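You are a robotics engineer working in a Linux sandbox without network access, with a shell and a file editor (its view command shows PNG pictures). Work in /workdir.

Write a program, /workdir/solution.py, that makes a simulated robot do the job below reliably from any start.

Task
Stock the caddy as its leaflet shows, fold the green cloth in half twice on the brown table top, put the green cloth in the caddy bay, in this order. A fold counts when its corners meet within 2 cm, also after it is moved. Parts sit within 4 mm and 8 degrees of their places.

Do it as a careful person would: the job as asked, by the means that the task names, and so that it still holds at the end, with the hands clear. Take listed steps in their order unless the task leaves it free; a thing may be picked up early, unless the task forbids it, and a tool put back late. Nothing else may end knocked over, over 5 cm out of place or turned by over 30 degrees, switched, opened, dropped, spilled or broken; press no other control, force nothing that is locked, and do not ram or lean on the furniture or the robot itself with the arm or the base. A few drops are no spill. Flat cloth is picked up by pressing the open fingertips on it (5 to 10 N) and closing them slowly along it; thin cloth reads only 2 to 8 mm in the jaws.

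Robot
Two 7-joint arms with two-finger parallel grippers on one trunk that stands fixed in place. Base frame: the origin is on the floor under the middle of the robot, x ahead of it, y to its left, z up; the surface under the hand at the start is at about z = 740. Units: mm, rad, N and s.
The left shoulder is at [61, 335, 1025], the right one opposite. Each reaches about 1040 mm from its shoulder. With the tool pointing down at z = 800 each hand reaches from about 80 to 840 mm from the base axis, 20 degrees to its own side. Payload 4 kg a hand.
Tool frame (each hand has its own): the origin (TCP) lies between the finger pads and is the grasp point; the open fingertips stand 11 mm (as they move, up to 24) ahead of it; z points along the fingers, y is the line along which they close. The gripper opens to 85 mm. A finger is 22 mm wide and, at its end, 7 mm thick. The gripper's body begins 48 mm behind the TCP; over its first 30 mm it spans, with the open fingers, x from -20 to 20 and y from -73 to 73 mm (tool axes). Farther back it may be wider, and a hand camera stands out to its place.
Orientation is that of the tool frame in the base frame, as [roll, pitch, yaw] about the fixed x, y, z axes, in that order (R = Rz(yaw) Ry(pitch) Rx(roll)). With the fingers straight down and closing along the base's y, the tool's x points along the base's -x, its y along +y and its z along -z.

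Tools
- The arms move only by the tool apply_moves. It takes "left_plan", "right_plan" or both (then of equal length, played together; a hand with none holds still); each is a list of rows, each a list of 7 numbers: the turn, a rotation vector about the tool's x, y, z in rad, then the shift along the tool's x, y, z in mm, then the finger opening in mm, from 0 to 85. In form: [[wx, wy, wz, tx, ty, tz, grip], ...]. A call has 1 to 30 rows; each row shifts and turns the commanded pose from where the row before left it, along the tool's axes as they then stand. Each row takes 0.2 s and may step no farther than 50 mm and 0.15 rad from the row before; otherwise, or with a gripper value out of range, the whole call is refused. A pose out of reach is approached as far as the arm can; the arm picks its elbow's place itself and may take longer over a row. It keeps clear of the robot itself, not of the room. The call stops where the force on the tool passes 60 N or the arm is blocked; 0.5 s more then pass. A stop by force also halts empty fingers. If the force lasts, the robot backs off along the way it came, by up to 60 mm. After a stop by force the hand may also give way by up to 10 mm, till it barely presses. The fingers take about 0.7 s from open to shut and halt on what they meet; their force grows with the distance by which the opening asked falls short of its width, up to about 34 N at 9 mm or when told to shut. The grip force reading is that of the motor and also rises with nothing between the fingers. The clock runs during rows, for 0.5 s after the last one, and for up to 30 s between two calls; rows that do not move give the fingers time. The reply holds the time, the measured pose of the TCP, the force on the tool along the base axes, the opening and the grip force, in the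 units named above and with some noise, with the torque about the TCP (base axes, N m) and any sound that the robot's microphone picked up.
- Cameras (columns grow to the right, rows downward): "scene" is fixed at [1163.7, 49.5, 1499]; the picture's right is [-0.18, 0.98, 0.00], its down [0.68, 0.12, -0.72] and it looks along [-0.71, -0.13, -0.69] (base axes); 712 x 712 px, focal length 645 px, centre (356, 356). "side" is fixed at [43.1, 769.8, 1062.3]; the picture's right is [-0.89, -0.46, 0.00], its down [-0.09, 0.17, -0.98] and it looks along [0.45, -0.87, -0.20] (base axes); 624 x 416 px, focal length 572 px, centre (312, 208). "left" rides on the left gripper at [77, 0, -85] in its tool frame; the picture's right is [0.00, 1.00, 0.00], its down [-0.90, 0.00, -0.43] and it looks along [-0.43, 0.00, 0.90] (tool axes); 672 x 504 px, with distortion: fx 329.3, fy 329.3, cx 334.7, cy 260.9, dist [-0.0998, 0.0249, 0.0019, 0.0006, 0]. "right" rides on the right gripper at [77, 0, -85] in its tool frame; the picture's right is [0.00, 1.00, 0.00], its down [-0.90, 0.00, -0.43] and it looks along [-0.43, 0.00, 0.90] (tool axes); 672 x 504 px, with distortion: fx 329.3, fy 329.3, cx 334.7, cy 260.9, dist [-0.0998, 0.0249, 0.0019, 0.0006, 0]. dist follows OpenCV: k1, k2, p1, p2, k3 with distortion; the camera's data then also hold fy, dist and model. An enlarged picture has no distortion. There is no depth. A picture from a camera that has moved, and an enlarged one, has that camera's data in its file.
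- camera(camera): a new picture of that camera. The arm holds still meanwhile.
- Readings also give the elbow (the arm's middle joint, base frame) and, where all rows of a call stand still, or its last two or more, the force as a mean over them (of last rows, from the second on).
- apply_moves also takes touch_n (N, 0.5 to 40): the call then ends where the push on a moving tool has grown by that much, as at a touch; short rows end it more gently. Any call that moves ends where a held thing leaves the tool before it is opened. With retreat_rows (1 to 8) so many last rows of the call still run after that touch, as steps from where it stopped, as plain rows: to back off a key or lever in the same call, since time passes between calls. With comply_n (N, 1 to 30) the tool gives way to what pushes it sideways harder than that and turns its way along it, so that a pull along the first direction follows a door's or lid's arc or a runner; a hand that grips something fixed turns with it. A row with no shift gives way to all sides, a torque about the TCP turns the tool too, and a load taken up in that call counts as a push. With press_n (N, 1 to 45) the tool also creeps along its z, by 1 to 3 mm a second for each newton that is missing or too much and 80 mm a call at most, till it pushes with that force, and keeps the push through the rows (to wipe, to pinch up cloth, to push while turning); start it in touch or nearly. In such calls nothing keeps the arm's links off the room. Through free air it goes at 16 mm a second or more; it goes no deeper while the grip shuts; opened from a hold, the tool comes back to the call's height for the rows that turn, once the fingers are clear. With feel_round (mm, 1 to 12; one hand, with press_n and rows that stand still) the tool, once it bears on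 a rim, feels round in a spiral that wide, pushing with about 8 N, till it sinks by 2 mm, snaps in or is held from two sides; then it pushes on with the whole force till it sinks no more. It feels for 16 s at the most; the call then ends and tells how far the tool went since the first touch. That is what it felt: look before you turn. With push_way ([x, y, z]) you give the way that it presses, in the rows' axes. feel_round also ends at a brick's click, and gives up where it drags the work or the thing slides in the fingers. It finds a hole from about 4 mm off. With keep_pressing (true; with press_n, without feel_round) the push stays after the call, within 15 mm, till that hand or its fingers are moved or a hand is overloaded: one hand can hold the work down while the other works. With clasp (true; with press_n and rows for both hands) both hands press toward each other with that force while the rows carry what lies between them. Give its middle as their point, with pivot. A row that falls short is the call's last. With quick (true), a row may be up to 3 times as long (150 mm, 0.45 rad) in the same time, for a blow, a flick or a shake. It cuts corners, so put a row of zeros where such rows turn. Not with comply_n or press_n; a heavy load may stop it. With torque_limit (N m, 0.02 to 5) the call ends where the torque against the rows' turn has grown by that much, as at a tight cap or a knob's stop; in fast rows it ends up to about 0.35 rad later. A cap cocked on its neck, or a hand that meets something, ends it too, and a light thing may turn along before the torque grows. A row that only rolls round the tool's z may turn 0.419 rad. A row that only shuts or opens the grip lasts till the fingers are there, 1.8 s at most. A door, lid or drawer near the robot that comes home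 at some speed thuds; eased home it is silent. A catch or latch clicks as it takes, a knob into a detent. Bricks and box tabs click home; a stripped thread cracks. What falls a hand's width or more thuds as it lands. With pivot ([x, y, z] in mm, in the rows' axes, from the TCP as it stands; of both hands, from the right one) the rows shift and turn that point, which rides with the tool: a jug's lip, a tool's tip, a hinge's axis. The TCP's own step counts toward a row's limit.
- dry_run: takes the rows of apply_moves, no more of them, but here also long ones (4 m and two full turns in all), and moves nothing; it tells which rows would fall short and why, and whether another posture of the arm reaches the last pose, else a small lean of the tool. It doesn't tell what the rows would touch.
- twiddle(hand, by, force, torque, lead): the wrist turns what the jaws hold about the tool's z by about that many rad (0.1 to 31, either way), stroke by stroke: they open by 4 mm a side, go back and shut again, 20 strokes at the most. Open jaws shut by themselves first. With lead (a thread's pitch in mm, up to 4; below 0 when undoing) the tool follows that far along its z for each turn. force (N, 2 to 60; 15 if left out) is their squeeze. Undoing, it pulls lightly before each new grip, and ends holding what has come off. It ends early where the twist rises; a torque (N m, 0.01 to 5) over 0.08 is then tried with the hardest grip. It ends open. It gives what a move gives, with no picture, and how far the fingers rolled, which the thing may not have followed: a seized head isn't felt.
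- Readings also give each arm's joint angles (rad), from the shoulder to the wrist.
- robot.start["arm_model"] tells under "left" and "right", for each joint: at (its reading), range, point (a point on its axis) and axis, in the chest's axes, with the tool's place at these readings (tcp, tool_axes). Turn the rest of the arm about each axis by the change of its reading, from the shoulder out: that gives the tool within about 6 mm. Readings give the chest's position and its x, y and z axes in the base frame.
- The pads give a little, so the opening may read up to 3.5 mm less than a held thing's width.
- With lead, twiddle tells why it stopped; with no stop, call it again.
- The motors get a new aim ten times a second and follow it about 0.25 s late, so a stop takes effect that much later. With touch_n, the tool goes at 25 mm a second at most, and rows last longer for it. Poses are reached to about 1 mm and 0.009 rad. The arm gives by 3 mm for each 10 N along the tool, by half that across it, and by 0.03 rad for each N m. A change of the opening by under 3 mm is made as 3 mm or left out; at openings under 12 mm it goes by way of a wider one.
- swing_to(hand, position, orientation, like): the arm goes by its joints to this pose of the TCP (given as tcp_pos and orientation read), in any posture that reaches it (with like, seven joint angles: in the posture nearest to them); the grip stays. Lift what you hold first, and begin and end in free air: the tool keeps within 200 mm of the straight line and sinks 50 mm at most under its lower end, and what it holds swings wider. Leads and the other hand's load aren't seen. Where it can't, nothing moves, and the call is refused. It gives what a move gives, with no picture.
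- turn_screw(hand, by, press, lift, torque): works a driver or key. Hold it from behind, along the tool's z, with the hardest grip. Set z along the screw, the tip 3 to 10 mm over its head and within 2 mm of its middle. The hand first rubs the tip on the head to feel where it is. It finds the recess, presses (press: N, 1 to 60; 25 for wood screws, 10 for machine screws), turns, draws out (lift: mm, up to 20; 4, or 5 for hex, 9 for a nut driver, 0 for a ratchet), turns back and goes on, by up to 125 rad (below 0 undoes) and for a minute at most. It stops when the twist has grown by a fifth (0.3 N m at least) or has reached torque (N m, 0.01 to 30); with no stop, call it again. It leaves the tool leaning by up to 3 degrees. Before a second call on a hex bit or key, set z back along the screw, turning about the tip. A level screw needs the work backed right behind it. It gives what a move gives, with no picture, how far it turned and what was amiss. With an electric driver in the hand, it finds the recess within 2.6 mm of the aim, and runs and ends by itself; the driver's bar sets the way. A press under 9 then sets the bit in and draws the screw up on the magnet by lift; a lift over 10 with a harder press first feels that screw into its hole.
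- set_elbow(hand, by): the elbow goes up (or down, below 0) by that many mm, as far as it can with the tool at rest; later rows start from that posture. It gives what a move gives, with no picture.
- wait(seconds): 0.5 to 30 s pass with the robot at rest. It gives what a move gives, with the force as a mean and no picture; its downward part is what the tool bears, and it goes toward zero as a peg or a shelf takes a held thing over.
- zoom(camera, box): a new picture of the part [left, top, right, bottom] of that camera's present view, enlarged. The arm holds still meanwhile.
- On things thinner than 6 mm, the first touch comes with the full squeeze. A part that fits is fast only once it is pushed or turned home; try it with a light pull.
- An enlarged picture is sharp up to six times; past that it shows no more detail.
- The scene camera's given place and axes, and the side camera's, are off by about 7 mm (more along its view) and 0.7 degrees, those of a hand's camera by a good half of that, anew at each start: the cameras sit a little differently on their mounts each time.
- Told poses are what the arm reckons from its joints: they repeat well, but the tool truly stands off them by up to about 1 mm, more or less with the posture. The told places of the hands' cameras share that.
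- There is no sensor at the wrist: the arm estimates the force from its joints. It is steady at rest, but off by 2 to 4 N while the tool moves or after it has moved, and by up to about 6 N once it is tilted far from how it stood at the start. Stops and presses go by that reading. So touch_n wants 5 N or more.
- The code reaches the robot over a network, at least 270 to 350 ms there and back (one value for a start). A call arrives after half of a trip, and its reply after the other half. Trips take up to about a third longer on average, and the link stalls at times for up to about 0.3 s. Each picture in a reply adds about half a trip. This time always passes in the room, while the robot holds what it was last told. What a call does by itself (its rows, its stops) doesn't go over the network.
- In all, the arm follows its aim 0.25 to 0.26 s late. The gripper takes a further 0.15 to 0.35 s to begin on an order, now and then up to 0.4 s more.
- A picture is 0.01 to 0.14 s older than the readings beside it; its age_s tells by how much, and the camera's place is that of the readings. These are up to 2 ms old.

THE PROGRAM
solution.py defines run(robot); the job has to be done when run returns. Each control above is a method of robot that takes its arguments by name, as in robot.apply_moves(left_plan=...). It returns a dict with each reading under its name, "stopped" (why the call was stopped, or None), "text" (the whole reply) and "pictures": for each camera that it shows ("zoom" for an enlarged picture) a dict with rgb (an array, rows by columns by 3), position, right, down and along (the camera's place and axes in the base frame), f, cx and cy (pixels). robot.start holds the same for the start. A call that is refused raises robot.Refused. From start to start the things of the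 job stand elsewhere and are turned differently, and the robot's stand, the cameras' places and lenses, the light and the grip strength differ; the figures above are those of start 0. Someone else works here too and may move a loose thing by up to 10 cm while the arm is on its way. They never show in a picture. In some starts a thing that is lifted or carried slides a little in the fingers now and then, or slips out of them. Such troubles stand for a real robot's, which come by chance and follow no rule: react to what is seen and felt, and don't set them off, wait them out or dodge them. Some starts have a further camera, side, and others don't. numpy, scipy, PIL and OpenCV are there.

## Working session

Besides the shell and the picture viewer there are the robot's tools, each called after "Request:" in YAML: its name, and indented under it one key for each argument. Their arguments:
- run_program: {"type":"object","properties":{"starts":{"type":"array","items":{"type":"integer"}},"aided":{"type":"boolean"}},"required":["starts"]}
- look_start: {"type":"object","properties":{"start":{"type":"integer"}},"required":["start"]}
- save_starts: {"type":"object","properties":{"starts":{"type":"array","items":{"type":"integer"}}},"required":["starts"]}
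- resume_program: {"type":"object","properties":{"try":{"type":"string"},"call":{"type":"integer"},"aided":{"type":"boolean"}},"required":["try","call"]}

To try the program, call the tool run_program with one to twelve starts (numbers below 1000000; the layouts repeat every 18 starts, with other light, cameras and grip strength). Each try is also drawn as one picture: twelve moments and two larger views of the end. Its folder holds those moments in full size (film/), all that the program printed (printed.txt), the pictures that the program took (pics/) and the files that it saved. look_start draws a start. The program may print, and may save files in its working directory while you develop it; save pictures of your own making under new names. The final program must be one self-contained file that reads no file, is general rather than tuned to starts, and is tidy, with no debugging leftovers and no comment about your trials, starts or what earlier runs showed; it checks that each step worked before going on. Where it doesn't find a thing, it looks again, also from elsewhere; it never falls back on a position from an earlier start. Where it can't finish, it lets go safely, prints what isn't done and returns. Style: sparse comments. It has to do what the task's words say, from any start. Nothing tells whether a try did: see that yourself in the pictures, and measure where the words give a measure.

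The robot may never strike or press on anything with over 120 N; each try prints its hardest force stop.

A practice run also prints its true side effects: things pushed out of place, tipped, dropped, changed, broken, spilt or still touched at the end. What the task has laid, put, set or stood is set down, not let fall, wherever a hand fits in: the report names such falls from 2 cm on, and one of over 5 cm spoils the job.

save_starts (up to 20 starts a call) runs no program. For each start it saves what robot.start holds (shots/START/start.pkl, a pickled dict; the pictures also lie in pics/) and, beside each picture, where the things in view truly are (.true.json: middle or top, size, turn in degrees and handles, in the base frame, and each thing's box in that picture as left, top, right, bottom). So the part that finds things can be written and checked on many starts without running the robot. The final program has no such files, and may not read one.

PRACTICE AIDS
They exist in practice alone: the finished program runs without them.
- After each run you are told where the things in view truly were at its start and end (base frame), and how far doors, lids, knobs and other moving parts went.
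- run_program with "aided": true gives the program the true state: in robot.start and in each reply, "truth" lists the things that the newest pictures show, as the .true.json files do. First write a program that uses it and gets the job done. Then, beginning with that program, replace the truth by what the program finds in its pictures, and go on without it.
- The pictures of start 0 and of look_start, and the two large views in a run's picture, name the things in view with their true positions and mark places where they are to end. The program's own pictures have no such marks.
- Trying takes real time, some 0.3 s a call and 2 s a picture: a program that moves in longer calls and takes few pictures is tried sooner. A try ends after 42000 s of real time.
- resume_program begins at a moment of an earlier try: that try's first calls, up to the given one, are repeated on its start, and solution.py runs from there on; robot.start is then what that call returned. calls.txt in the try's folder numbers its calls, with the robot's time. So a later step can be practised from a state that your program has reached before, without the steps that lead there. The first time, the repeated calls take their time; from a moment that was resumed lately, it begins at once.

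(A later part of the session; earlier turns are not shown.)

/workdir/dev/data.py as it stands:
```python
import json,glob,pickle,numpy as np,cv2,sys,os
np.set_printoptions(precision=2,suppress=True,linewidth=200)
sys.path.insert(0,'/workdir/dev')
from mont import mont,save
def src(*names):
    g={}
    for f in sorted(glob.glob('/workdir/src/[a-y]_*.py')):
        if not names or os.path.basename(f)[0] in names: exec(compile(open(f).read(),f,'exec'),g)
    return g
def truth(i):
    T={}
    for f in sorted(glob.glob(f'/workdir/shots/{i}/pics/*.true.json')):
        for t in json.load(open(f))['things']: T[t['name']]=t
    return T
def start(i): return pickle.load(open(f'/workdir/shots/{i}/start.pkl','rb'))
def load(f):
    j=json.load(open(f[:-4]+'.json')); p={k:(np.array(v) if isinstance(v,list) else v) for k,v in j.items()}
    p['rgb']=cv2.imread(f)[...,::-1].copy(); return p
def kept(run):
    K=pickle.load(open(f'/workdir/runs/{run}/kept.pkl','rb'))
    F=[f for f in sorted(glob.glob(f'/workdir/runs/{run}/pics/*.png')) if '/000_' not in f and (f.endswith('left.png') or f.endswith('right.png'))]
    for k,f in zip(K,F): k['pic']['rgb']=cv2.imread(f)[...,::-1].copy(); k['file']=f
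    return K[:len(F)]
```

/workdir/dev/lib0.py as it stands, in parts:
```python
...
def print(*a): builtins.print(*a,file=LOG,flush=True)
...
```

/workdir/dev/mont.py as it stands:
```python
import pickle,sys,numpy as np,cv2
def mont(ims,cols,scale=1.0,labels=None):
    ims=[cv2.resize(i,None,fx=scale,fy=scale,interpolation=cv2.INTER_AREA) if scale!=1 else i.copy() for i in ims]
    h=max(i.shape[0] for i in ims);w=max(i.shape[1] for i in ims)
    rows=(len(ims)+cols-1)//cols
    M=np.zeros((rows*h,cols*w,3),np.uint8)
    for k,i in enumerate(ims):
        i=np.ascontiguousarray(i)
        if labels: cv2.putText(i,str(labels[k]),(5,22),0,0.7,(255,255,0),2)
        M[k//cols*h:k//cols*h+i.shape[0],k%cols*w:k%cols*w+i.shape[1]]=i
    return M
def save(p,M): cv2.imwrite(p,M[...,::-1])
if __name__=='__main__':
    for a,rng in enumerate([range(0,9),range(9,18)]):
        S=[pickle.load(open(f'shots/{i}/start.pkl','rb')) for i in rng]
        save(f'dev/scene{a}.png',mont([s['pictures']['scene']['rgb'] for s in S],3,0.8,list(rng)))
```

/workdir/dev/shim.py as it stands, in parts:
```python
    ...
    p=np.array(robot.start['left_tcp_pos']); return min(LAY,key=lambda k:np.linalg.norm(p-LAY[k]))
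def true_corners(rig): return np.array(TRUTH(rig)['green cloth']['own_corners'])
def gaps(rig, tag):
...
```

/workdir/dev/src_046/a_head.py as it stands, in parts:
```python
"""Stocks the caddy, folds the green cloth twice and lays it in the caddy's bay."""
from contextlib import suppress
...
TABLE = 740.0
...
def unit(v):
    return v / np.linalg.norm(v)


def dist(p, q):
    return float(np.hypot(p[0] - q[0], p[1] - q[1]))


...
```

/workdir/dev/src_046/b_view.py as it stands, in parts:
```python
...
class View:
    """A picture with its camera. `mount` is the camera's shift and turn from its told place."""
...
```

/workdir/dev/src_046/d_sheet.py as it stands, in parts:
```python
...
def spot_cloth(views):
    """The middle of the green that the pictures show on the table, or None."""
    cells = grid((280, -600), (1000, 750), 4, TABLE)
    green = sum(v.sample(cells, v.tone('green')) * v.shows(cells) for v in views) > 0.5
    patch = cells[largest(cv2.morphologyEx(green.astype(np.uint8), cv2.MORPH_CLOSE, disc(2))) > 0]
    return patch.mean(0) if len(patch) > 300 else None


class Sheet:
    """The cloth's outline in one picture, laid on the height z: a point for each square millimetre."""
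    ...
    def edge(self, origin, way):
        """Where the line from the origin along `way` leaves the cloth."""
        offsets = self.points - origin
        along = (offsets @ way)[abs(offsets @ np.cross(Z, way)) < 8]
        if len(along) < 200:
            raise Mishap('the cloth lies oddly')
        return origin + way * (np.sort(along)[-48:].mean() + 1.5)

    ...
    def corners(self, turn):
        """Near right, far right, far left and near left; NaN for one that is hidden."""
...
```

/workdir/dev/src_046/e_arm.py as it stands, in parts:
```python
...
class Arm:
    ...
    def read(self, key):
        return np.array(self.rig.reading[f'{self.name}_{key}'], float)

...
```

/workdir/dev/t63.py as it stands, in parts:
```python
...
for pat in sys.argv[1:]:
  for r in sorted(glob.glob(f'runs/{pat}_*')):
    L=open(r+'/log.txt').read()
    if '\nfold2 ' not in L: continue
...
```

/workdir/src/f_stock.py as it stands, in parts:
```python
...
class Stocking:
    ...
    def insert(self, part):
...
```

View /workdir/dev/a.png

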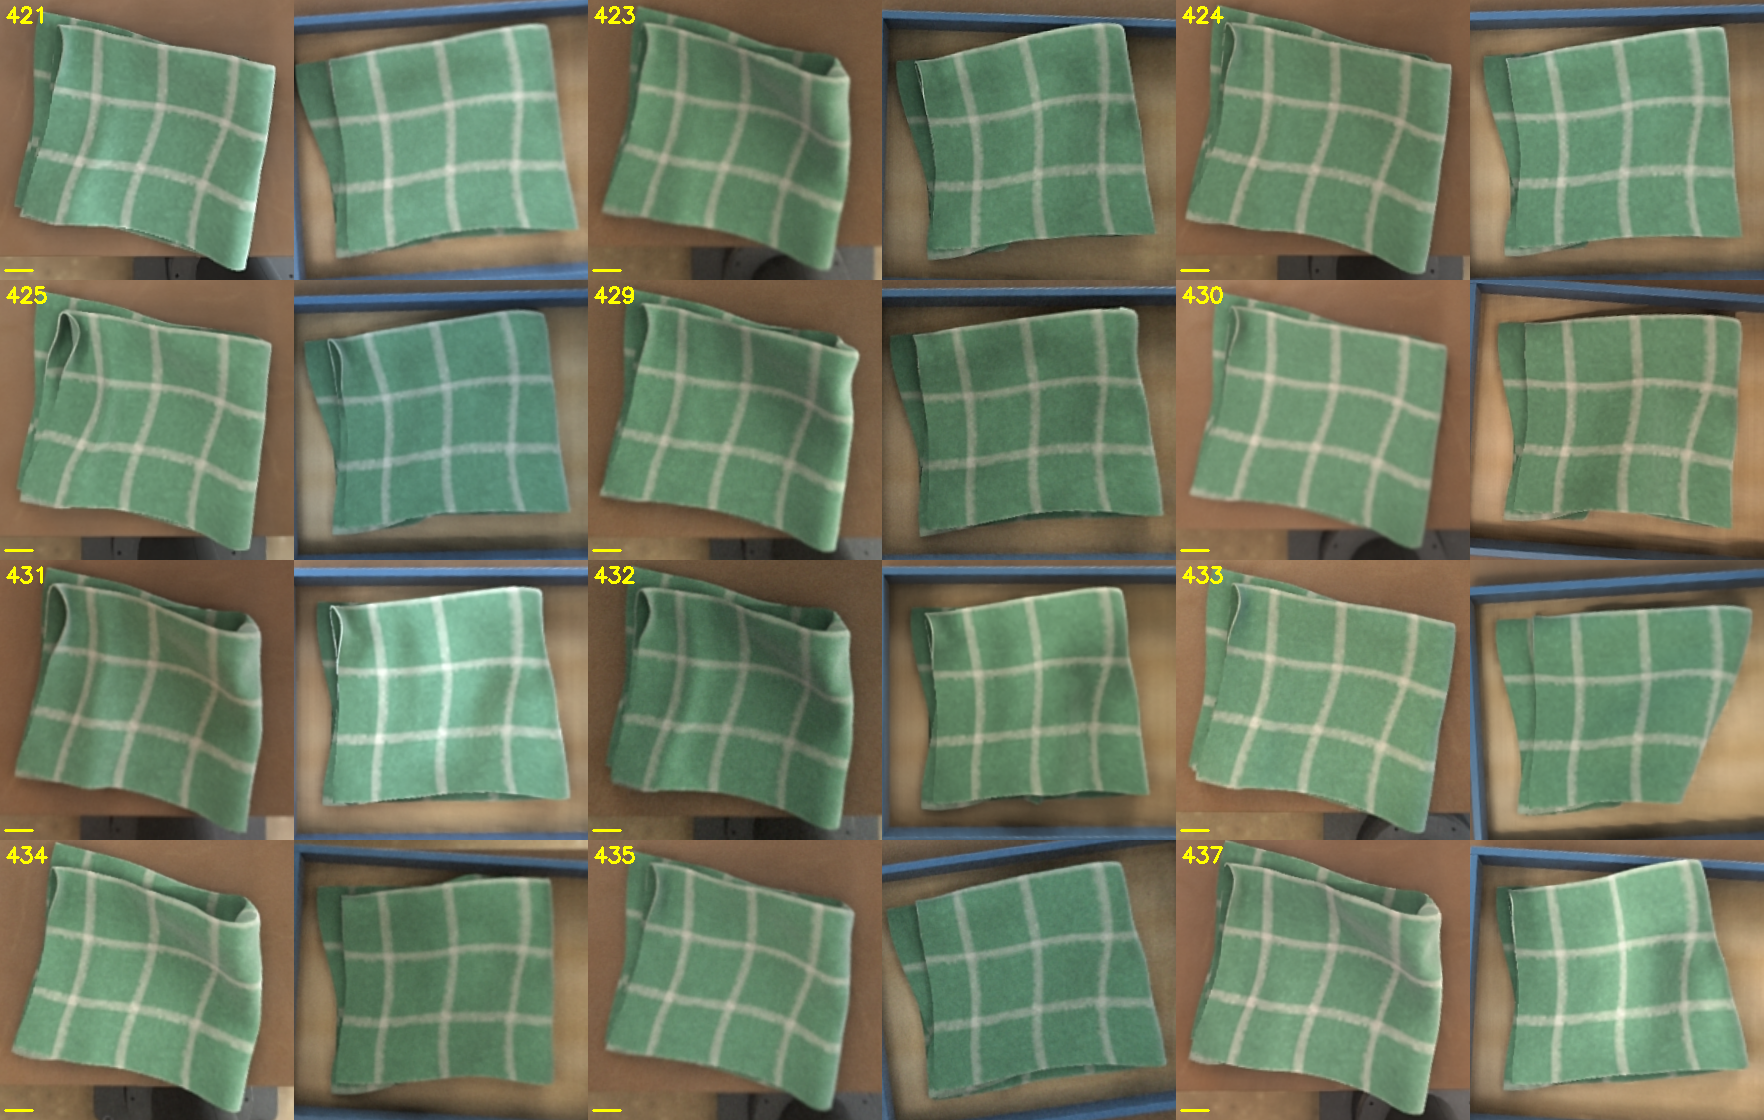

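```bash
cd /workdir; python3 dev/t63.py 048; for s in 421 425 432 434; do echo == $s; grep -E "MISHAP|STOP|STEP|ERR" runs/048_start$s/log.txt | cut -c1-150; done
cat > dev/t78.py <<'E'
import sys,re,ast; sys.path.insert(0,'dev')
from data import *
g=src(); g['note']=lambda *a:None; globals().update(g)
np.set_printoptions(precision=1,suppress=True,linewidth=220)
R=[]
for pat in sys.argv[1:]:
  for r in sorted(glob.glob(f'runs/{pat}_*')):
    L=open(r+'/log.txt').read()
    if '\nfold2 ' not in L: continue
    tc=float(re.findall(r'^clamped .* t (\S+)',L[:L.index('\ndown ')],re.M)[-1]); K=kept(r[5:])
    k=[k for k in K if k['hand']=='left' and k['time']<tc][-1]
    v=View(k['pic'],k['mount'],85); s=Sheet(v,spot_cloth([v]),TABLE+4); C=s.corners(0)
    T=np.array(k['truth']['green cloth']['own_corners'])
    across=unit(C[3]-C[0]); middle=(C[0]+C[3])/2; inward=np.cross(across,Z)
    tm=(T.mean(0)-middle)@across
    E=np.array([[(s.edge(middle+d*inward,q*across)-middle)@across for d in (40,60,80,100,120)] for q in (1,-1)])
    dn,f2=[np.array(ast.literal_eval(re.search(rf'^{t} (\[\[.*?\]\])',L,re.M)[1]),float) for t in('down','fold2')]
    d=(dn[:2].mean(0)-dn[2:].mean(0))@across; o=(f2[:2].mean(0)-f2[2:].mean(0))@across
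    w=re.search(r'pinch left.* w (\S+)',L[L.index('\nclamped'):])[1]; j=re.search(r'jaws (\S+) (\S+)',L)
    row=[tm,E[:,1:].mean()-tm,E[:,:2].mean()-tm,(s.centre-middle)@across-tm,dist(C[0],C[3]),(dn[:2].mean(0)-T[:2].mean(0))@across-2*(middle-T[:2].mean(0))@across,(dn[2:].mean(0)-T[2:].mean(0))@across,d,o]
    print(r[5:],int(r[-3:])%18,np.array(row),w,j[1],j[2]); R.append(row)
R=np.array(R); print(R.mean(0),R.std(0)); print((np.corrcoef(R.T)*100).round()[-2:])
E
python3 dev/t78.py 048; python3 dev/t78.py 038
```

```text
048 421 oh 27.2 z [739. 735.] e0 [ 0.1 -5.3] e3 [ 0.8 -1.2] clamp [2.3 1.4] bottom [ 5.8 -1.6] down [ 3.9 -8.5] out [-3.3 -4.6] resid 0.3
048 423 oh 25.4 z [734. 730.] e0 [ 1.5 -0.1] e3 [-2.5  0.6] clamp [0.9 0.7] bottom [5.8 1.5] down [-0.1 -5.6] out [-4.6  3.3] resid 4.2
048 424 oh 25.6 z [731. 730.] e0 [ 4.5 -0.2] e3 [-1.4  1.1] clamp [0.4 0.6] bottom [3.3 1.6] down [ 1.9 -5.2] out [-5.2  0.6] resid 1.4
048 425 oh 27.5 z [738. 734.] e0 [-0.1 -5.8] e3 [-1.4 -1.7] clamp [0.9 0.7] bottom [ 3.3 -1.5] down [  2.2 -10.3] out [-3.6 -2.6] resid 3.4
048 429 oh 25.8 z [739. 735.] e0 [ 0.8 -2.6] e3 [0.4 1.3] clamp [1.9 0.8] bottom [ 6.2 -1. ] down [ 3.4 -5. ] out [-3.4  2.5] resid 2.8
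048 430 oh 25.0 z [735. 732.] e0 [ 1.4 -0.8] e3 [-1.3  1.5] clamp [-0.1  0.5] bottom [3.3 1.6] down [ 2.7 -4.1] out [-3.   2.6] resid 3.4
048 431 oh 24.7 z [731. 729.] e0 [ 5.8 -0.9] e3 [1.  2.6] clamp [0.9 0.7] bottom [ 4.6 -0.2] down [ 2.4 -5.2] out [-4.1  3.4] resid 1.5
048 432 oh 26.1 z [739. 735.] e0 [ 1.9 -4.7] e3 [-1.1 -2.4] clamp [1.3 1.2] bottom [ 5.9 -2.1] down [-0.9 -9.8] out [-8.6 -3.4] resid 1.6
048 433 oh 26.2 z [734. 733.] e0 [ 2.8 -4.4] e3 [-2.4 -2.2] clamp [0.8 1.1] bottom [ 3.1 -0.5] down [-0.  -9.1] out [-5.9 -7.1] resid -1.0
048 434 oh 20.8 z [726. 725.] e0 [7.2 0.4] e3 [-2.4  0.6] clamp [-1.4 -0.7] bottom [7.9 1.3] down [-8.  -3.9] out [-10.9   4.3] resid 4.6
048 435 oh 27.1 z [739. 735.] e0 [ 0.6 -2.8] e3 [0.5 0.6] clamp [2.4 0.9] bottom [3.9 0.7] down [ 5.8 -7.2] out [ 0.2 -1. ] resid 1.9
048 437 oh 24.3 z [735. 734.] e0 [ 3.7 -1. ] e3 [-0.7  1. ] clamp [1.8 1.3] bottom [8.5 0.8] down [-6.2 -5.5] out [-10.2   0.4] resid 1.2
[25.5  2.5 -2.3 -0.9  0.2  1.   0.8  5.1  0.   0.6 -6.6 -5.2 -0.1  2. ]
[1.7 2.2 2.1 1.2 1.5 1.  0.5 1.8 1.3 3.9 2.2 3.1 3.5 1.6]
[-65.  46.  85.   0.  85. -43. -65.  34.  63. -23.  88.  -9. 100.  22.]
== 421
STEP find the caddy t 0.0 wall 0
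STEP seat the filler tub t 26.7 wall 78
STOP stopped in row 16 (right hand): the held thing left the tool; the commanded pose is now the measured one
MISHAP a move was stopped: stopped in row 16 (right hand): the held thing left the tool; the commanded pose is now the measured one
STEP seat the roller sleeve t 84.8 wall 255
STOP stopped in row 10 (right hand): the force on the tool changed by as much as was asked; the commanded pose now lies on the row's line, as far alon
STOP stopped in row 3 (right hand): it sank and bears again, or is held from two sides; the commanded pose is now the measured one
STEP seat the stain bottle t 251.2 wall 827
STOP stopped in row 6 (right hand): the force on the tool changed by as much as was asked; the commanded pose now lies on the row's line, as far along
STEP fold the cloth once t 275.0 wall 911
STEP fold it again t 338.4 wall 1250
STEP lay it in the bay t 399.0 wall 1642
== 425
STEP find the caddy t 0.0 wall 0
STEP seat the filler tub t 26.1 wall 77
MISHAP the filler tub is not where it was
STEP seat the roller sleeve t 73.0 wall 219
STEP seat the stain bottle t 97.3 wall 304
STEP fold the cloth once t 122.2 wall 388
STEP fold it again t 187.0 wall 779
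STEP lay it in the bay t 248.4 wall 1240
== 432
STEP find the caddy t 0.0 wall 0
STEP seat the filler tub t 27.1 wall 69
STOP stopped in row 6 (right hand): the force on the tool changed by as much as was asked; the commanded pose now lies on the row's line, as far along
STOP stopped in row 3 (right hand): it sank and bears again, or is held from two sides; the commanded pose is now the measured one
STEP seat the roller sleeve t 69.4 wall 211
STEP seat the stain bottle t 95.9 wall 291
STOP stopped in row 7 (right hand): the held thing left the tool; the commanded pose is now the measured one
MISHAP a move was stopped: stopped in row 7 (right hand): the held thing left the tool; the commanded pose is now the measured one
STOP stopped in row 7 (right hand): the force on the tool changed by as much as was asked; the commanded pose now lies on the row's line, as far along
STOP stopped in row 22 (right hand): the held thing left the tool; the commanded pose is now the measured one
MISHAP a move was stopped: stopped in row 22 (right hand): the held thing left the tool; the commanded pose is now the measured one
STEP fold the cloth once t 223.9 wall 673
STEP fold it again t 289.6 wall 1066
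STEP lay it in the bay t 351.9 wall 1450
== 434
STEP find the caddy t 0.0 wall 0
STEP seat the filler tub t 26.9 wall 69
STOP stopped in row 17 (right hand): the held thing left the tool; the commanded pose is now the measured one
MISHAP a move was stopped: stopped in row 17 (right hand): the held thing left the tool; the commanded pose is now the measured one
STEP seat the roller sleeve t 99.6 wall 281
STEP seat the stain bottle t 135.7 wall 426
STEP fold the cloth once t 162.6 wall 507
STEP fold it again t 230.8 wall 945
STEP lay it in the bay t 290.6 wall 1313
048_start421 7 [  3.2   8.    2.5   5.1 368.9  -3.6  -1.6  -8.5  -4.6] 11.2 2.7 27.7
048_start423 9 [ -0.3   7.9   4.    7.  364.4  -4.8   1.4  -5.6   3.3] 10.5 2.5 39.6
048_start424 10 [ -0.1   7.9   4.3   6.6 365.1  -3.9   1.5  -5.3   0.7] 10.4 2.3 40.5
048_start425 11 [  3.7   6.4   1.4   4.4 368.1  -3.2  -0.3 -10.3  -2.6] 10.4 2.8 24.4
048_start429 15 [  0.7   9.3   4.4   7.1 368.3  -4.7  -1.   -5.    2.5] 11.2 2.9 30.0
048_start430 16 [ -0.3   9.2   4.6   7.4 365.6  -3.3   1.5  -4.1   2.6] 11.2 2.8 24.0
048_start431 17 [ -0.3   8.5   5.3   7.5 367.1  -6.   -0.2  -5.2   3.4] 10.6 2.7 26.5
048_start432 0 [  3.5   6.8   1.8   4.8 367.2  -4.3  -1.5  -9.8  -3.4] 10.8 2.9 24.8
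048_start433 1 [  3.4   7.1   2.3   4.5 366.4  -2.8  -0.5  -9.1  -7. ] 10.4 2.4 43.5
048_start434 2 [ -0.1   5.3   3.3   5.4 362.9  -2.7   1.1  -3.7   4.5] 10.0 2.4 44.0
048_start435 3 [  1.1   9.6   4.6   6.9 368.4  -4.3   0.7  -7.2  -1. ] 11.0 2.7 23.8
048_start437 5 [ -0.3   9.3   5.    7.5 366.4  -5.3   0.7  -5.4   0.6] 10.9 2.5 34.2
[  1.2   7.9   3.6   6.2 366.6  -4.1   0.2  -6.6  -0.1] [1.7 1.3 1.3 1.2 1.7 1.  1.1 2.2 3.5]
[[-95.  31.  81.  77. -58. -25.  67. 100.  88.]
 [-89.  17.  69.  72. -53. -38.  61.  88. 100.]]Traceback (most recent call last):
  File "/workdir/dev/t78.py", line 11, in <module>
    k=[k for k in K if k['hand']=='left' and k['time']<tc][-1]
      ~~~~~~~~~~~~~~~~~~~~~~~~~~~~~~~~~~~~~~~~~~~~~~~~~~~~^^^^
IndexError: list index out of range
```

```bash
cd /workdir
cat > dev/t79.py <<'E'
import sys,re,ast; sys.path.insert(0,'dev')
from data import *
g=src(); g['note']=lambda *a:None; globals().update(g)
np.set_printoptions(precision=1,suppress=True,linewidth=220)
R=[];ims=[];lab=[]
for pat in sys.argv[1:]:
  for r in sorted(glob.glob(f'runs/{pat}_*')):
    L=open(r+'/log.txt').read()
    if '\nfold2 ' not in L: continue
    tc=float(re.findall(r'^clamped .* t (\S+)',L[:L.index('\ndown ')],re.M)[-1]); K=kept(r[5:])
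    c=[i for i,k in enumerate(K) if k['hand']=='left' and k['time']<tc]
    if not c: continue
    k=K[c[-1]]; kr=K[c[-1]+1]
    v=View(k['pic'],k['mount'],85); p=spot_cloth([v]); s=Sheet(v,p,TABLE+4); C=s.corners(0)
    vr=View(kr['pic'],kr['mount'],85); sr=Sheet(vr,p,TABLE+4)
    T=np.array(k['truth']['green cloth']['own_corners'])
    across=unit(C[3]-C[0]); middle=(C[0]+C[3])/2; inward=np.cross(across,Z)
    tm=(T.mean(0)-middle)@across
    D=(40,55,70,85,100)
    e=lambda s,q:np.array([(s.edge(C[0 if q<0 else 3]+d*inward-q*40*across,q*across)-middle)@across for d in D])
    eL,eR,eR2=e(s,1),e(s,-1),e(sr,-1); sh=(eR2-eR).mean()
    c0=(sr.corners(0)[0]-C[0])@across
    row=[tm,sh,c0,sh-tm,(eL+eR).mean()/2+sh-tm,(s.centre-middle)@across+sh-tm,eR2.mean()-tm,(sr.corners(0)[0]-middle)@across-tm,(eL+eR).mean()/2+sh/2-tm]
    print(r[5:],int(r[-3:])%18,np.array(row),eR2-eR); R.append(row)
    if len(ims)<3: ims.append(kr['pic']['rgb']); lab.append(r[-3:])
R=np.array(R); print(np.nanmean(R,0)); print(np.nanstd(R,0)); save('dev/a.png',mont(ims,3,0.6,lab))
E
python3 dev/t79.py 048 043 031 030
```

```text
048_start421 7 [   3.2    0.9    1.8   -2.3    6.3    6.  -172.4 -185.8    5.9] [1.6 1.2 1.  0.5 0.2]
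048_start423 9 [  -0.3   -0.9   -2.2   -0.6    5.2    6.  -173.2 -184.2    5.7] [-0.8 -0.9 -0.6 -1.1 -1.2]
048_start424 10 [  -0.1   -0.9   -1.4   -0.8    5.5    5.7 -172.9 -183.8    5.9] [-0.7 -0.5 -0.8 -1.2 -1.1]
048_start425 11 [   3.7    1.8    2.2   -1.9    6.     6.2 -172.5 -185.6    5.1] [2.3 2.  2.1 1.5 1.3]
048_start429 15 [   0.7    0.8    0.2    0.1    7.8    7.9 -171.2 -184.7    7.4] [0.6 0.7 0.9 1.  0.5]
048_start430 16 [  -0.3   -2.1   -2.5   -1.8    5.     5.3 -173.3 -184.9    6.1] [-1.5 -1.7 -2.2 -2.5 -2.6]
048_start431 17 [  -0.3   -2.     0.    -1.7    5.1    5.5 -173.1 -183.2    6.1] [-1.6 -1.9 -1.9 -2.3 -2.4]
048_start432 0 [   3.5    1.1    1.2   -2.3    5.6    5.9 -173.  -185.9    5. ] [1.9 1.8 1.1 0.6 0.4]
048_start433 1 [   3.4    0.4    1.6   -3.1    5.3    4.8 -171.7 -185.     5.2] [0.9 0.3 0.5 0.  0. ]
048_start434 2 [  -0.1   -1.6   -1.9   -1.5    2.8    3.9 -174.8 -183.3    3.6] [-1.8 -1.5 -1.6 -1.6 -1.4]
048_start435 3 [   1.1    0.1   -0.4   -1.     7.5    7.  -171.3 -185.7    7.4] [ 0.7  0.6  0.1 -0.2 -0.6]
048_start437 5 [  -0.3   -1.4   -0.9   -1.1    6.     6.1 -172.2 -183.9    6.7] [-0.6 -0.9 -1.4 -2.  -2.2]
043_start378 0 [   0.6   -0.4   -0.5   -1.     5.9    6.5 -172.4 -184.5    6.1] [ 0.4  0.1 -0.3 -1.  -1.2]
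043_start379 1 [   0.8   -0.4   -0.8   -1.2    6.7    6.4 -170.3 -184.     6.9] [ 0.4  0.2 -0.4 -1.1 -1.1]
043_start380 2 [   1.8    0.3   -0.5   -1.4    5.4    5.7 -173.2 -185.1    5.2] [ 1.3  0.8  0.3 -0.2 -0.5]
043_start381 3 [   0.4   -1.7   -2.6   -2.1    4.6    4.8 -173.4 -185.1    5.4] [-1.4 -1.5 -1.7 -1.9 -2. ]
043_start382 4 [   2.4    0.4    1.2   -2.     6.4    6.2 -171.8 -184.9    6.2] [0.8 0.5 0.6 0.1 0.1]
043_start383 5 [   2.3    0.7   -0.1   -1.6    5.     4.8 -173.5 -185.1    4.6] [0.6 0.8 0.7 0.6 0.7]
043_start390 12 [   1.2   -0.6   -1.1   -1.9    5.6    5.9 -172.7 -185.2    6. ] [-0.  -0.2 -0.7 -0.9 -1.4]
043_start391 13 [   0.9   -2.6   -0.7   -3.5    5.1    5.  -173.4 -186.1    6.4] [-2.  -2.1 -2.5 -3.1 -3.2]
043_start392 14 [   3.8    0.8    1.5   -3.     5.1    4.9 -173.6 -186.2    4.7] [1.5 1.  0.9 0.4 0.1]
043_start393 15 [   2.4    0.9    1.    -1.5    7.1    6.8 -171.9 -185.9    6.7] [1.  1.1 1.1 0.9 0.4]
043_start394 16 [  -0.6   -0.3   -2.     0.3    6.1    6.7 -172.4 -183.9    6.2] [-0.  -0.1 -0.1 -0.6 -0.7]
043_start395 17 [   4.3    1.5    2.9   -2.8    5.2    5.2 -173.2 -185.3    4.5] [2.3 2.1 1.4 0.9 0.7]
[   1.4   -0.2   -0.2   -1.7    5.7    5.8 -172.6 -184.9    5.8]
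[1.5 1.2 1.5 0.9 1.  0.9 0.9 0.9 0.9]
```

View /workdir/dev/a.png

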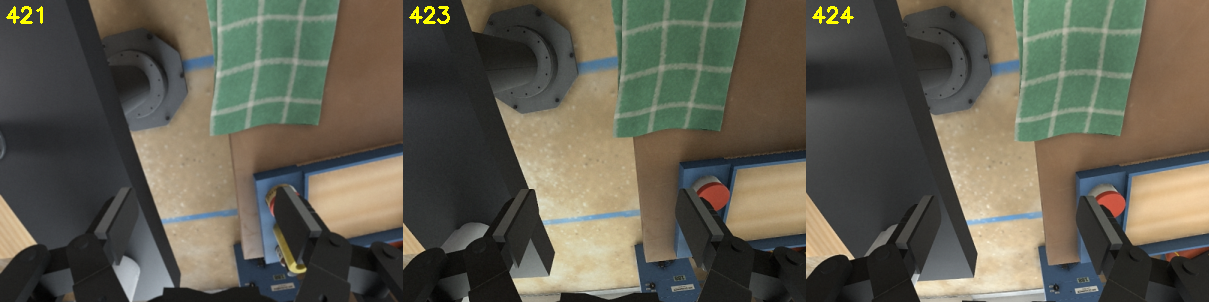

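```bash
cd /workdir; md5sum solution.py dev/final_046.py; ls src; cat src/g_fold.py; cat dev/final.sh
```

```text
f206bdc1e1dbd3d6ab91f5550e13e761  solution.py
f206bdc1e1dbd3d6ab91f5550e13e761  dev/final_046.py
a_head.py
b_view.py
c_caddy.py
d_parts.py
d_sheet.py
e_arm.py
f_stock.py
g_fold.py
h_main.py


# ---------------------------------------------------------------- folding

def edgewise(turn, pitch, skew, roll=0):
    """Axes of a hand that points along `turn` and down by `pitch`, with one finger over the other."""
    return (rotation(turn * Z) @ rotation(pitch * Y) @ rotation(-roll * X) @ rotation(skew * Z)
            @ rotation(-np.pi / 2 * Y) @ attitude(-np.pi / 2))


class Folding:
    """Folds the cloth with its free edges toward the table's front edge, where a finger gets under all layers.

    `away` and `left` are the table's axes; `origin` lies on the front edge, in line with the caddy's left side."""
    SLANT, INSET, ASKEW = 0.17, 40, 0.08

    def __init__(self, rig, stocking):
        self.rig, self.stocking = rig, stocking
        self.origin, self.away, self.left, self.turn, self.place = None, X, Y, 0.0, None

    def point(self, away, left, z):
        return at(self.origin + away * self.away + left * self.left, z)

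    def own(self, points):
        return (points - self.origin) @ rotation(self.turn * Z)

    def note_edge(self, point, normal):
        self.away, self.left, self.turn = normal, np.cross(Z, normal), angle_of(normal)
        corners = [self.stocking.caddy.point(*np.multiply(Caddy.HALF, s), 0) for s in product((-1, 1), repeat=2)]
        self.origin = at(point, 0) + self.left * max((corner - point) @ self.left for corner in corners)

    def find(self, height):
        """Brings the left camera over the cloth and gives its picture."""
        arm = self.rig.left
        places = [at((600, y), TABLE) for y in (150, 400, -100)]
        if self.place is None:
            self.place = spot_cloth(self.rig.fixed_views())
        if arm.grip < 85:
            arm.go(dict(grip=85))
        for _ in range(6):
            place = places[0] if self.place is None else self.place
            view = arm.look_at(place, self.turn + np.pi, height)
            self.place = spot_cloth([view])
            if self.place is None:
                places.append(places.pop(0))
            elif dist(self.place, place) < 45:
                return view
        raise Failed('the cloth was not found')

    def survey(self):
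        """Pictures of the flat cloth from three sides set the left camera's mount. Gives a Sheet and the corners."""
        arm, view = self.rig.left, self.find(470)
        sheet = Sheet(view, self.place)
        views = [arm.look_at(sheet.centre, sheet.turn() + k * np.pi / 2, 470) for k in (1, 3)]
        corners = calibrate_on_cloth([sheet] + [Sheet(v, self.place) for v in views], arm.mount)
        if corners is not None and AIDED(self.rig): note('cloth', (corners - true_corners(self.rig))[:, :2].ravel(), arm.mount * [1, 1, 1, 57, 57, 57])  #dev
        edge = front_edge([view, *views], self.place)
        if corners is None or edge is None:
            raise Mishap("the flat cloth and the table's edge could not be measured")
        self.note_edge(*edge)
        return Sheet(view, self.place), corners

    def measure(self, layers):
        """The folded cloth's outline and corners, once it is seen to have the size that so many layers make."""
        for height in (320, 360, 420):
            sheet = Sheet(self.find(height), self.place, TABLE + 4)
            corners = sheet.corners(self.turn)
            note('seen', layers, sheet.area, self.own(corners)[:, :2].ravel())  #dev
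            if np.isfinite(corners).all() and 0.85 < sheet.area * layers / CLOTH.prod() < 1.25:
                return sheet, corners
        raise Failed(f'the cloth does not lie in {layers} even layers')

    def retried(self, step, tries=4):
        """Runs a step that takes hold of the cloth; after a mishap it lets go and begins it again."""
        for left_over in reversed(range(tries)):
            try:
                return step(left_over)
            except Mishap as mishap:
                note('MISHAP', mishap); self.rig.fixed_views()  #dev
                if not left_over:
                    raise
                self.rig.withdraw()

    def pinch(self, arms, opening, force, still=None):
        """Presses the open fingertips on the cloth and closes them along it; the finger toward `still` stays put."""
        self.rig.play({arm: [[0] * 6 + [opening]] * 3 for arm in arms}, press_n=force)
        widths = [*np.linspace(opening, 12, int((opening - 12) / 6) + 2), 0]
        plans = {}
        for arm in arms:
            side = 0 if still is None else np.sign(arm.axes[:, 1] @ still)
            plans[arm] = [[0, 0, 0, 0, side * (a - b) / 2, tip_reach(a) - tip_reach(b) - 0.01, b]
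                          for a, b in zip(widths, widths[1:])] + [[0] * 7] * 3
        self.rig.play(plans, press_n=force)
        for a in arms: note('pinch', a.name, a.position, 'F', a.read('contact_force'), 'w', a.width, a.read('finger_force'))  #dev
        self.rig.play({arm: [[0, 0, 0, 0, 0, -force, 0]] for arm in arms})

    def check_held(self, arms):
        if min(arm.width for arm in arms) < 1.2:
            raise Mishap('the cloth is not in the jaws')

    def slide(self, start, turn, end, end_turn, layers):
        """Presses the left hand's open fingertips on the cloth and slides it over the table."""
        arm = self.rig.left
        arm.fly(at(start, 830), turn + np.pi, grip=85)
        arm.go(dict(tip=at(start, 760)), dict(tip=at(start, TABLE + layers + 0.5)), step=20)
        self.rig.play({arm: [[0] * 6 + [85]] * 3}, press_n=5)
        note('  slide', end - start, 'z', arm.position[2], arm.read('contact_force'))  #dev
        arm.go(dict(to=at(end, arm.position[2]), yaw=end_turn + np.pi), step=6, turn=0.03, rest=2, press_n=5)
        note('  slid', arm.position - end, arm.read('contact_force'))  #dev
        self.rig.play({arm: [[0, 0, 0, 0, 0, -8, 85]]})
        arm.go(dict(by=60 * Z), step=20)

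    def bring_near(self):
        """Draws the flat cloth toward the robot if it lies far out, which also pulls out rucks. Gives the survey."""
        sheet, corners = self.survey()
        spot = (2 * corners[0] + corners[3]) / 3 + 35 * self.away
        room = self.own(spot)[0] - 60
        if room < 25 or self.rig.right.reaches(at(corners[:2].mean(0) + 40 * self.left, 800), -np.pi / 2):
            return sheet, corners
        self.slide(spot, self.turn, spot - room * self.away, self.turn, 1)
        gaps(self.rig, 'drawn')  #dev
        self.place = self.place - room * self.away
        return self.survey()

    def take_middle(self, _):
        """Both hands pinch the middle line. Gives their poses for laying it down, and where the strip will lie."""
        rig, left, right = self.rig, self.rig.left, self.rig.right
        sheet, corners = self.bring_near()
        across, sides = unit(corners[2:].mean(0) - corners[:2].mean(0)), {left: 1, right: -1}
        middle = corners.mean(0)
        grips = {arm: sheet.edge(middle, s * across) - 32 * s * across for arm, s in sides.items()}
        crease, half = self.point(137, 250 - 137 * self.SLANT, 0), dist(*grips.values()) / 2
        turn = self.turn - self.SLANT
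        inward, along = heading(turn), heading(turn + np.pi / 2)
        out = next((out for out in np.arange(0, 0.6, 0.1)
                    if right.reaches(at(grips[right], 800), -np.pi / 2, -out * across)
                    and right.reaches(at(crease - half * along, 800), -np.pi / 2, 0.25 * inward - out * along)), 0.6)
        outs = {left: 0, right: out}
        note('plan', out, crease)  #dev
        for arm in sides:
            lean = -outs[arm] * across
            arm.fly(arm.pulled_in(at(grips[arm], 860) + 100 * lean, lean), angle_of(-across), lean, grip=40)
        if not all(sheet.unmoved(arm.look(), grips[arm], 170) for arm in sides):
            raise Mishap('the cloth is not where it was')
        rig.go({arm: [dict(tip=at(grips[arm], z + 11 * outs[arm])) for z in (770, 745)] for arm in sides})
        self.pinch(sides, 40, 7)
        self.check_held(sides)
        rig.go({arm: [dict(by=28 * Z)] for arm in sides}, step=25)
        self.check_held(sides)
        path = ((215, 900), (215, 890), (170, 868), (135, 852), (66, 793), (0, 744))
        return {arm: [dict(tip=at(crease - short * inward + s * (half - 11 * outs[arm]) * along, z),
                           yaw=turn - np.pi / 2, lean=0.25 * inward - outs[arm] * along) for short, z in path]
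                for arm, s in sides.items()}, crease - 76 * inward

    def first_fold(self):
        """Lifts the middle line till the halves hang together, and lays them down, drawing away from the robot."""
        rig = self.rig
        rig.right.park()
        paths, self.place = self.retried(self.take_middle)
        rig.go(paths, step=20)
        rig.go({arm: [dict(grip=25)] for arm in paths})
        inward = heading(self.turn - self.SLANT)
        rig.go({arm: [dict(by=35 * Z + 12 * inward), dict(by=60 * Z - 25 * inward)] for arm in paths}, step=35)
        gaps(rig, 'fold1')  #dev
        rig.right.park()
        self.measure(2)

    def bring_out(self, layers, inset, slant, least, most):
        """Slides the folded cloth till its near edge stands out over the table's by `least` to `most`.

        This is measured `inset` from its left end (below 0: from its right). Gives the outline, corners and point."""
        for _ in range(6):
            sheet, corners = self.measure(layers)
            askew = wrap(sheet.turn() - self.turn + slant, np.pi / 2)
            turn = self.turn - slant + askew
            inward, along = heading(turn), heading(turn + np.pi / 2)
            point = sheet.edge(corners[3 if inset > 0 else 0] + 40 * inward - inset * along, -inward)
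            overhang = -self.own(point)[0]
            note('  overhang', round(overhang, 1), round(askew, 2))  #dev
            if least < overhang < most and abs(askew) < 0.13:
                return sheet, corners, point
            lever = max(46, overhang + 20) * inward - np.sign(inset) * 41 * along
            shift = (overhang - (least + most) / 2) * self.away
            self.slide(point + lever, turn, point + shift + rotation(-askew * Z) @ lever, turn - askew, layers)
            gaps(self.rig, 'pushed')  #dev
            self.place = self.place + shift
        raise Failed("the cloth could not be slid over the table's edge")

    def clamp(self, sheet, point, turn, skew):
        """The right hand scoops up the edge that stands out here and shuts on it. Gives the fingertips' place."""
        arm, side = self.rig.right, self.own(point)[1]
        axes = edgewise(turn, 0.45, skew)
        tip = self.point(-1.5 - 11 * abs(axes[:, 0] @ self.away), side, 745.5)

        def lower_finger(back, z, pitch, grip):
            up = rotation(turn * Z) @ rotation(pitch * Y) @ Z
            return dict(tip=at(tip - back * self.away, z) + grip / 2 * up, axes=edgewise(turn, pitch, skew), grip=grip)

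        arm.fly(arm.pulled_in(at(tip - 30 * self.away, CRUISE + 30)), turn - np.pi / 2, grip=85)
        if not sheet.unmoved(arm.look(), point, 110):
            raise Mishap('the cloth is not where it was')
        arm.go(lower_finger(50, 765, 0.85, 85), lower_finger(43, 704, 0.58, 85))
        arm.go(lower_finger(8, 704, 0.45, 85), step=12)
        arm.look()  #dev
        # The finger keeps off the table's lip until it has risen past it.
        arm.go(lower_finger(7, 714, 0.45, 85), lower_finger(3, 720, 0.45, 85),
               *[lower_finger(2, 743 - 0.45 * max(grip - 30, 0), 0.45, grip) for grip in range(78, 11, -6)],
               dict(tip=tip, grip=0), rest=5)
        note('  jaws', arm.width, arm.read('finger_force'), arm.read('contact_force'), arm.position + 24 * arm.axes[:, 2] - tip, AIDED(self.rig) and self.own(true_corners(self.rig))[:, :2].ravel(), self.own(tip))  #dev
        gaps(self.rig, 'clamped'); arm.look()  #dev
        self.check_held([arm])
        return tip

    def take_end(self, _):
        """The right hand clamps the strip's two right corners, the left pinches that end. Gives their way across."""
        left, right, inset = self.rig.left, self.rig.right, 41
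        sheet, corners, point = self.bring_out(2, -24, self.SLANT, 12, 38)
        across, middle = unit(corners[3] - corners[0]), (corners[0] + corners[3]) / 2
        inward = np.cross(across, Z)
        turn, skew = angle_of(inward), -0.42 if corners[3][1] < 230 else -0.55
        crease = sheet.edge(corners[0] + 60 * across + 20 * inward, inward)
        held = sheet.edge(crease - 20 * inward + 100 * across, -across) + inset * across
        start = held - (inset + 21) / 2 * across
        left.fly(at(start + 40 * inward + 240 * across, 930), turn + np.pi, grip=inset + 21)
        tip = self.clamp(sheet, point, turn, skew)
        left.go(dict(to=at(start, 830)), dict(tip=at(start, 749), lean=-0.04 * across))
        self.pinch([left], inset + 21, 10, across)
        left.look()  #dev
        self.check_held([left, right])
        self.place = corners[3] + 76 * inward - 91 * across
        paths = {left: [], right: []}
        arc = ((0.05, 27, -0.05, 0.25), (0.225, 82, 0, 0.9), (0.425, 118, 0, 1.5), (0.575, 118, 0.24, 2),
               (0.8, 75, 0.48, 2.6), (0.96, 27, 0.6, 3), (1, 14, 0.6, np.pi))
        for share, z, lean, roll in arc:
            # The top layers settle a little toward the robot, and the pinched end a little short.
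            shifts = [share * ((2 * (middle - p) @ across + extra) * across + 5 * inward)
                      for p, extra in ((held, 19), (tip, -2))]
            paths[left].append(dict(tip=at(held + shifts[0], 743 + z), lean=lean * across))
            paths[right].append(dict(tip=at(tip + shifts[1], 745 + 1.12 * z),
                                     axes=edgewise(turn, 0.45 + 0.2 * np.sin(roll), skew, roll)))
        return paths, turn

    def second_fold(self):
        """Turns the strip's right end over onto its left end."""
        rig, left, right = self.rig, self.rig.left, self.rig.right
        paths, turn = self.retried(self.take_end)
        across = heading(turn + np.pi / 2)
        rig.go(paths, step=20)
        gaps(rig, 'down')  #dev
        left.go(dict(grip=20))
        left.go(dict(by=35 * across + 15 * Z), dict(by=10 * across + 100 * Z), step=15)
        right.go(dict(grip=16, by=2 * Z), rest=2)
        right.go(dict(by=-38 * right.axes[:, 2]), step=10)
        gaps(rig, 'fold2'); right.look()  #dev
        up = self.point(-10, 70 - self.origin[1], 880)
        right.go(dict(by=60 * Z),
                 *[dict(tip=up, axes=edgewise(turn, 1.35 - 0.17 * k, 0, 0.7 * k)) for k in (3, 2, 1, 0)])
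        right.park()
        self.measure(4)

    def take_pile(self, left_over):
        """The right hand clamps all four layers near the corners. Gives the fingertips' place and the hand's skew."""
        arm, more = self.rig.right, 3 * (left_over < 3)
        sheet, _, point = self.bring_out(4, self.INSET, 0, 21 + more, 31 + more)
        self.rig.left.park()
        skew = np.arcsin(max(point[1] - 170, self.stocking.caddy.bay[0] - self.INSET - 570, 0) / 334)
        tip = self.clamp(sheet, point, self.turn, skew)
        # Four layers read about 4 mm, a little less in a harder grip.
        if left_over and not 4.5 - arm.read('finger_force') / 40 < arm.width < 7.5:
            raise Mishap('the four layers are not flat in the jaws')
        return tip, skew

    def stow(self):
        """Lets the pile hang from its free edges, turns it along the bay, and draws it in over the right wall."""
        arm, length, high = self.rig.right, 127, 252 - 0.75 * self.INSET
        rig = self.rig  #dev
        tip, skew = self.retried(self.take_pile)
        side = self.own(tip)[1]
        flap(rig, 'clamp')  #dev

        def hold(tip, tilt, turn):
            return dict(tip=tip, axes=edgewise(turn, np.pi / 2 - tilt, skew))

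        def over_bay(left, z, tilt, share):
            caddy = self.stocking.caddy
            along = wrap(caddy.pose[2], np.pi)
            place = caddy.bay + rotation(along * Z) @ [share * (81 - self.INSET), left, z]
            return hold(place, tilt, along - np.pi / 2 - self.ASKEW)

        arm.go(*[hold(self.point(0.9 * length * (1 - np.cos(a)), side, 746 + (length + 5) * np.sin(a)),
                      min(1.65 - a, 1.1), self.turn) for a in np.linspace(0.2, 1.5, 6)], step=20)
        start, entry = self.point(0.85 * length, side, Caddy.FLOOR + high), over_bay(170, high, 0.1, 0.3)
        arm.go(hold(start + 0.1 * (entry['tip'] - start), 0.1, self.turn), step=20, rest=3)
        gaps(rig, 'hung'); flap(rig, 'hung')  #dev
        arm.go(entry, step=25, turn=0.1, rest=3)
        arm.go(over_bay(-122, high, 0.1, 0.3), step=25, rest=3)
        self.check_held([arm])
        self.stocking.follow([arm.look()])
        gaps(rig, 'over'); flap(rig, 'over'); peek(rig, self.stocking.caddy.bay + 100 * Z, 190)  #dev
        path = ((-122, high, 0.1, 0.3), (-122, 160, 0.1, 0.3), (-90, 125, 0.25, 0.5), (-50, 95, 0.45, 0.7),
                (0, 63, 0.55, 0.9), (50, 32, 0.55, 1), (length - 84, 14, 0.55, 1))
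        arm.go(*[over_bay(*p) for p in path], step=15)
        gaps(rig, 'laid'); flap(rig, 'laid'); note('  force', arm.read('contact_force')); peek(rig, self.stocking.caddy.bay + 100 * Z, 190)  #dev
        arm.go(dict(grip=22), rest=2)
        arm.go(dict(by=-35 * arm.axes[:, 2]), dict(by=10 * Y + 70 * Z), step=12)
        gaps(rig, 'bay')  #dev
        arm.go(dict(grip=85))
        self.check_stowed()

    def check_stowed(self):
        caddy = self.stocking.caddy
        sheet = Sheet(self.rig.right.look_at(caddy.bay, np.pi, 320), caddy.bay, Caddy.FLOOR + 8)
        own = caddy.own(sheet.points) - caddy.own(caddy.bay)
        inside = (abs(own[:, :2]) < np.add([(Caddy.BAY[1] - Caddy.BAY[0]) / 2, Caddy.BAY[2]], 5)).all(1).mean()
        note('inbay', sheet.area, round(inside, 3), own.min(0), own.max(0))  #dev
        if inside < 0.95 or not 0.7 < 4 * sheet.area / CLOTH.prod() < 1.25:
            raise Failed('the cloth does not lie neatly in the bay')
#!/bin/bash
cd /workdir; cat src/[a-y]_*.py | grep -v '#dev$' | sed 's/except Mishap as mishap:/except Mishap:/' > ${1:-solution.py}; python3 -m pyflakes ${1:-solution.py}; python3 -c "compile(open('${1:-solution.py}').read(),'s','exec')"; wc -l ${1:-solution.py}
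```

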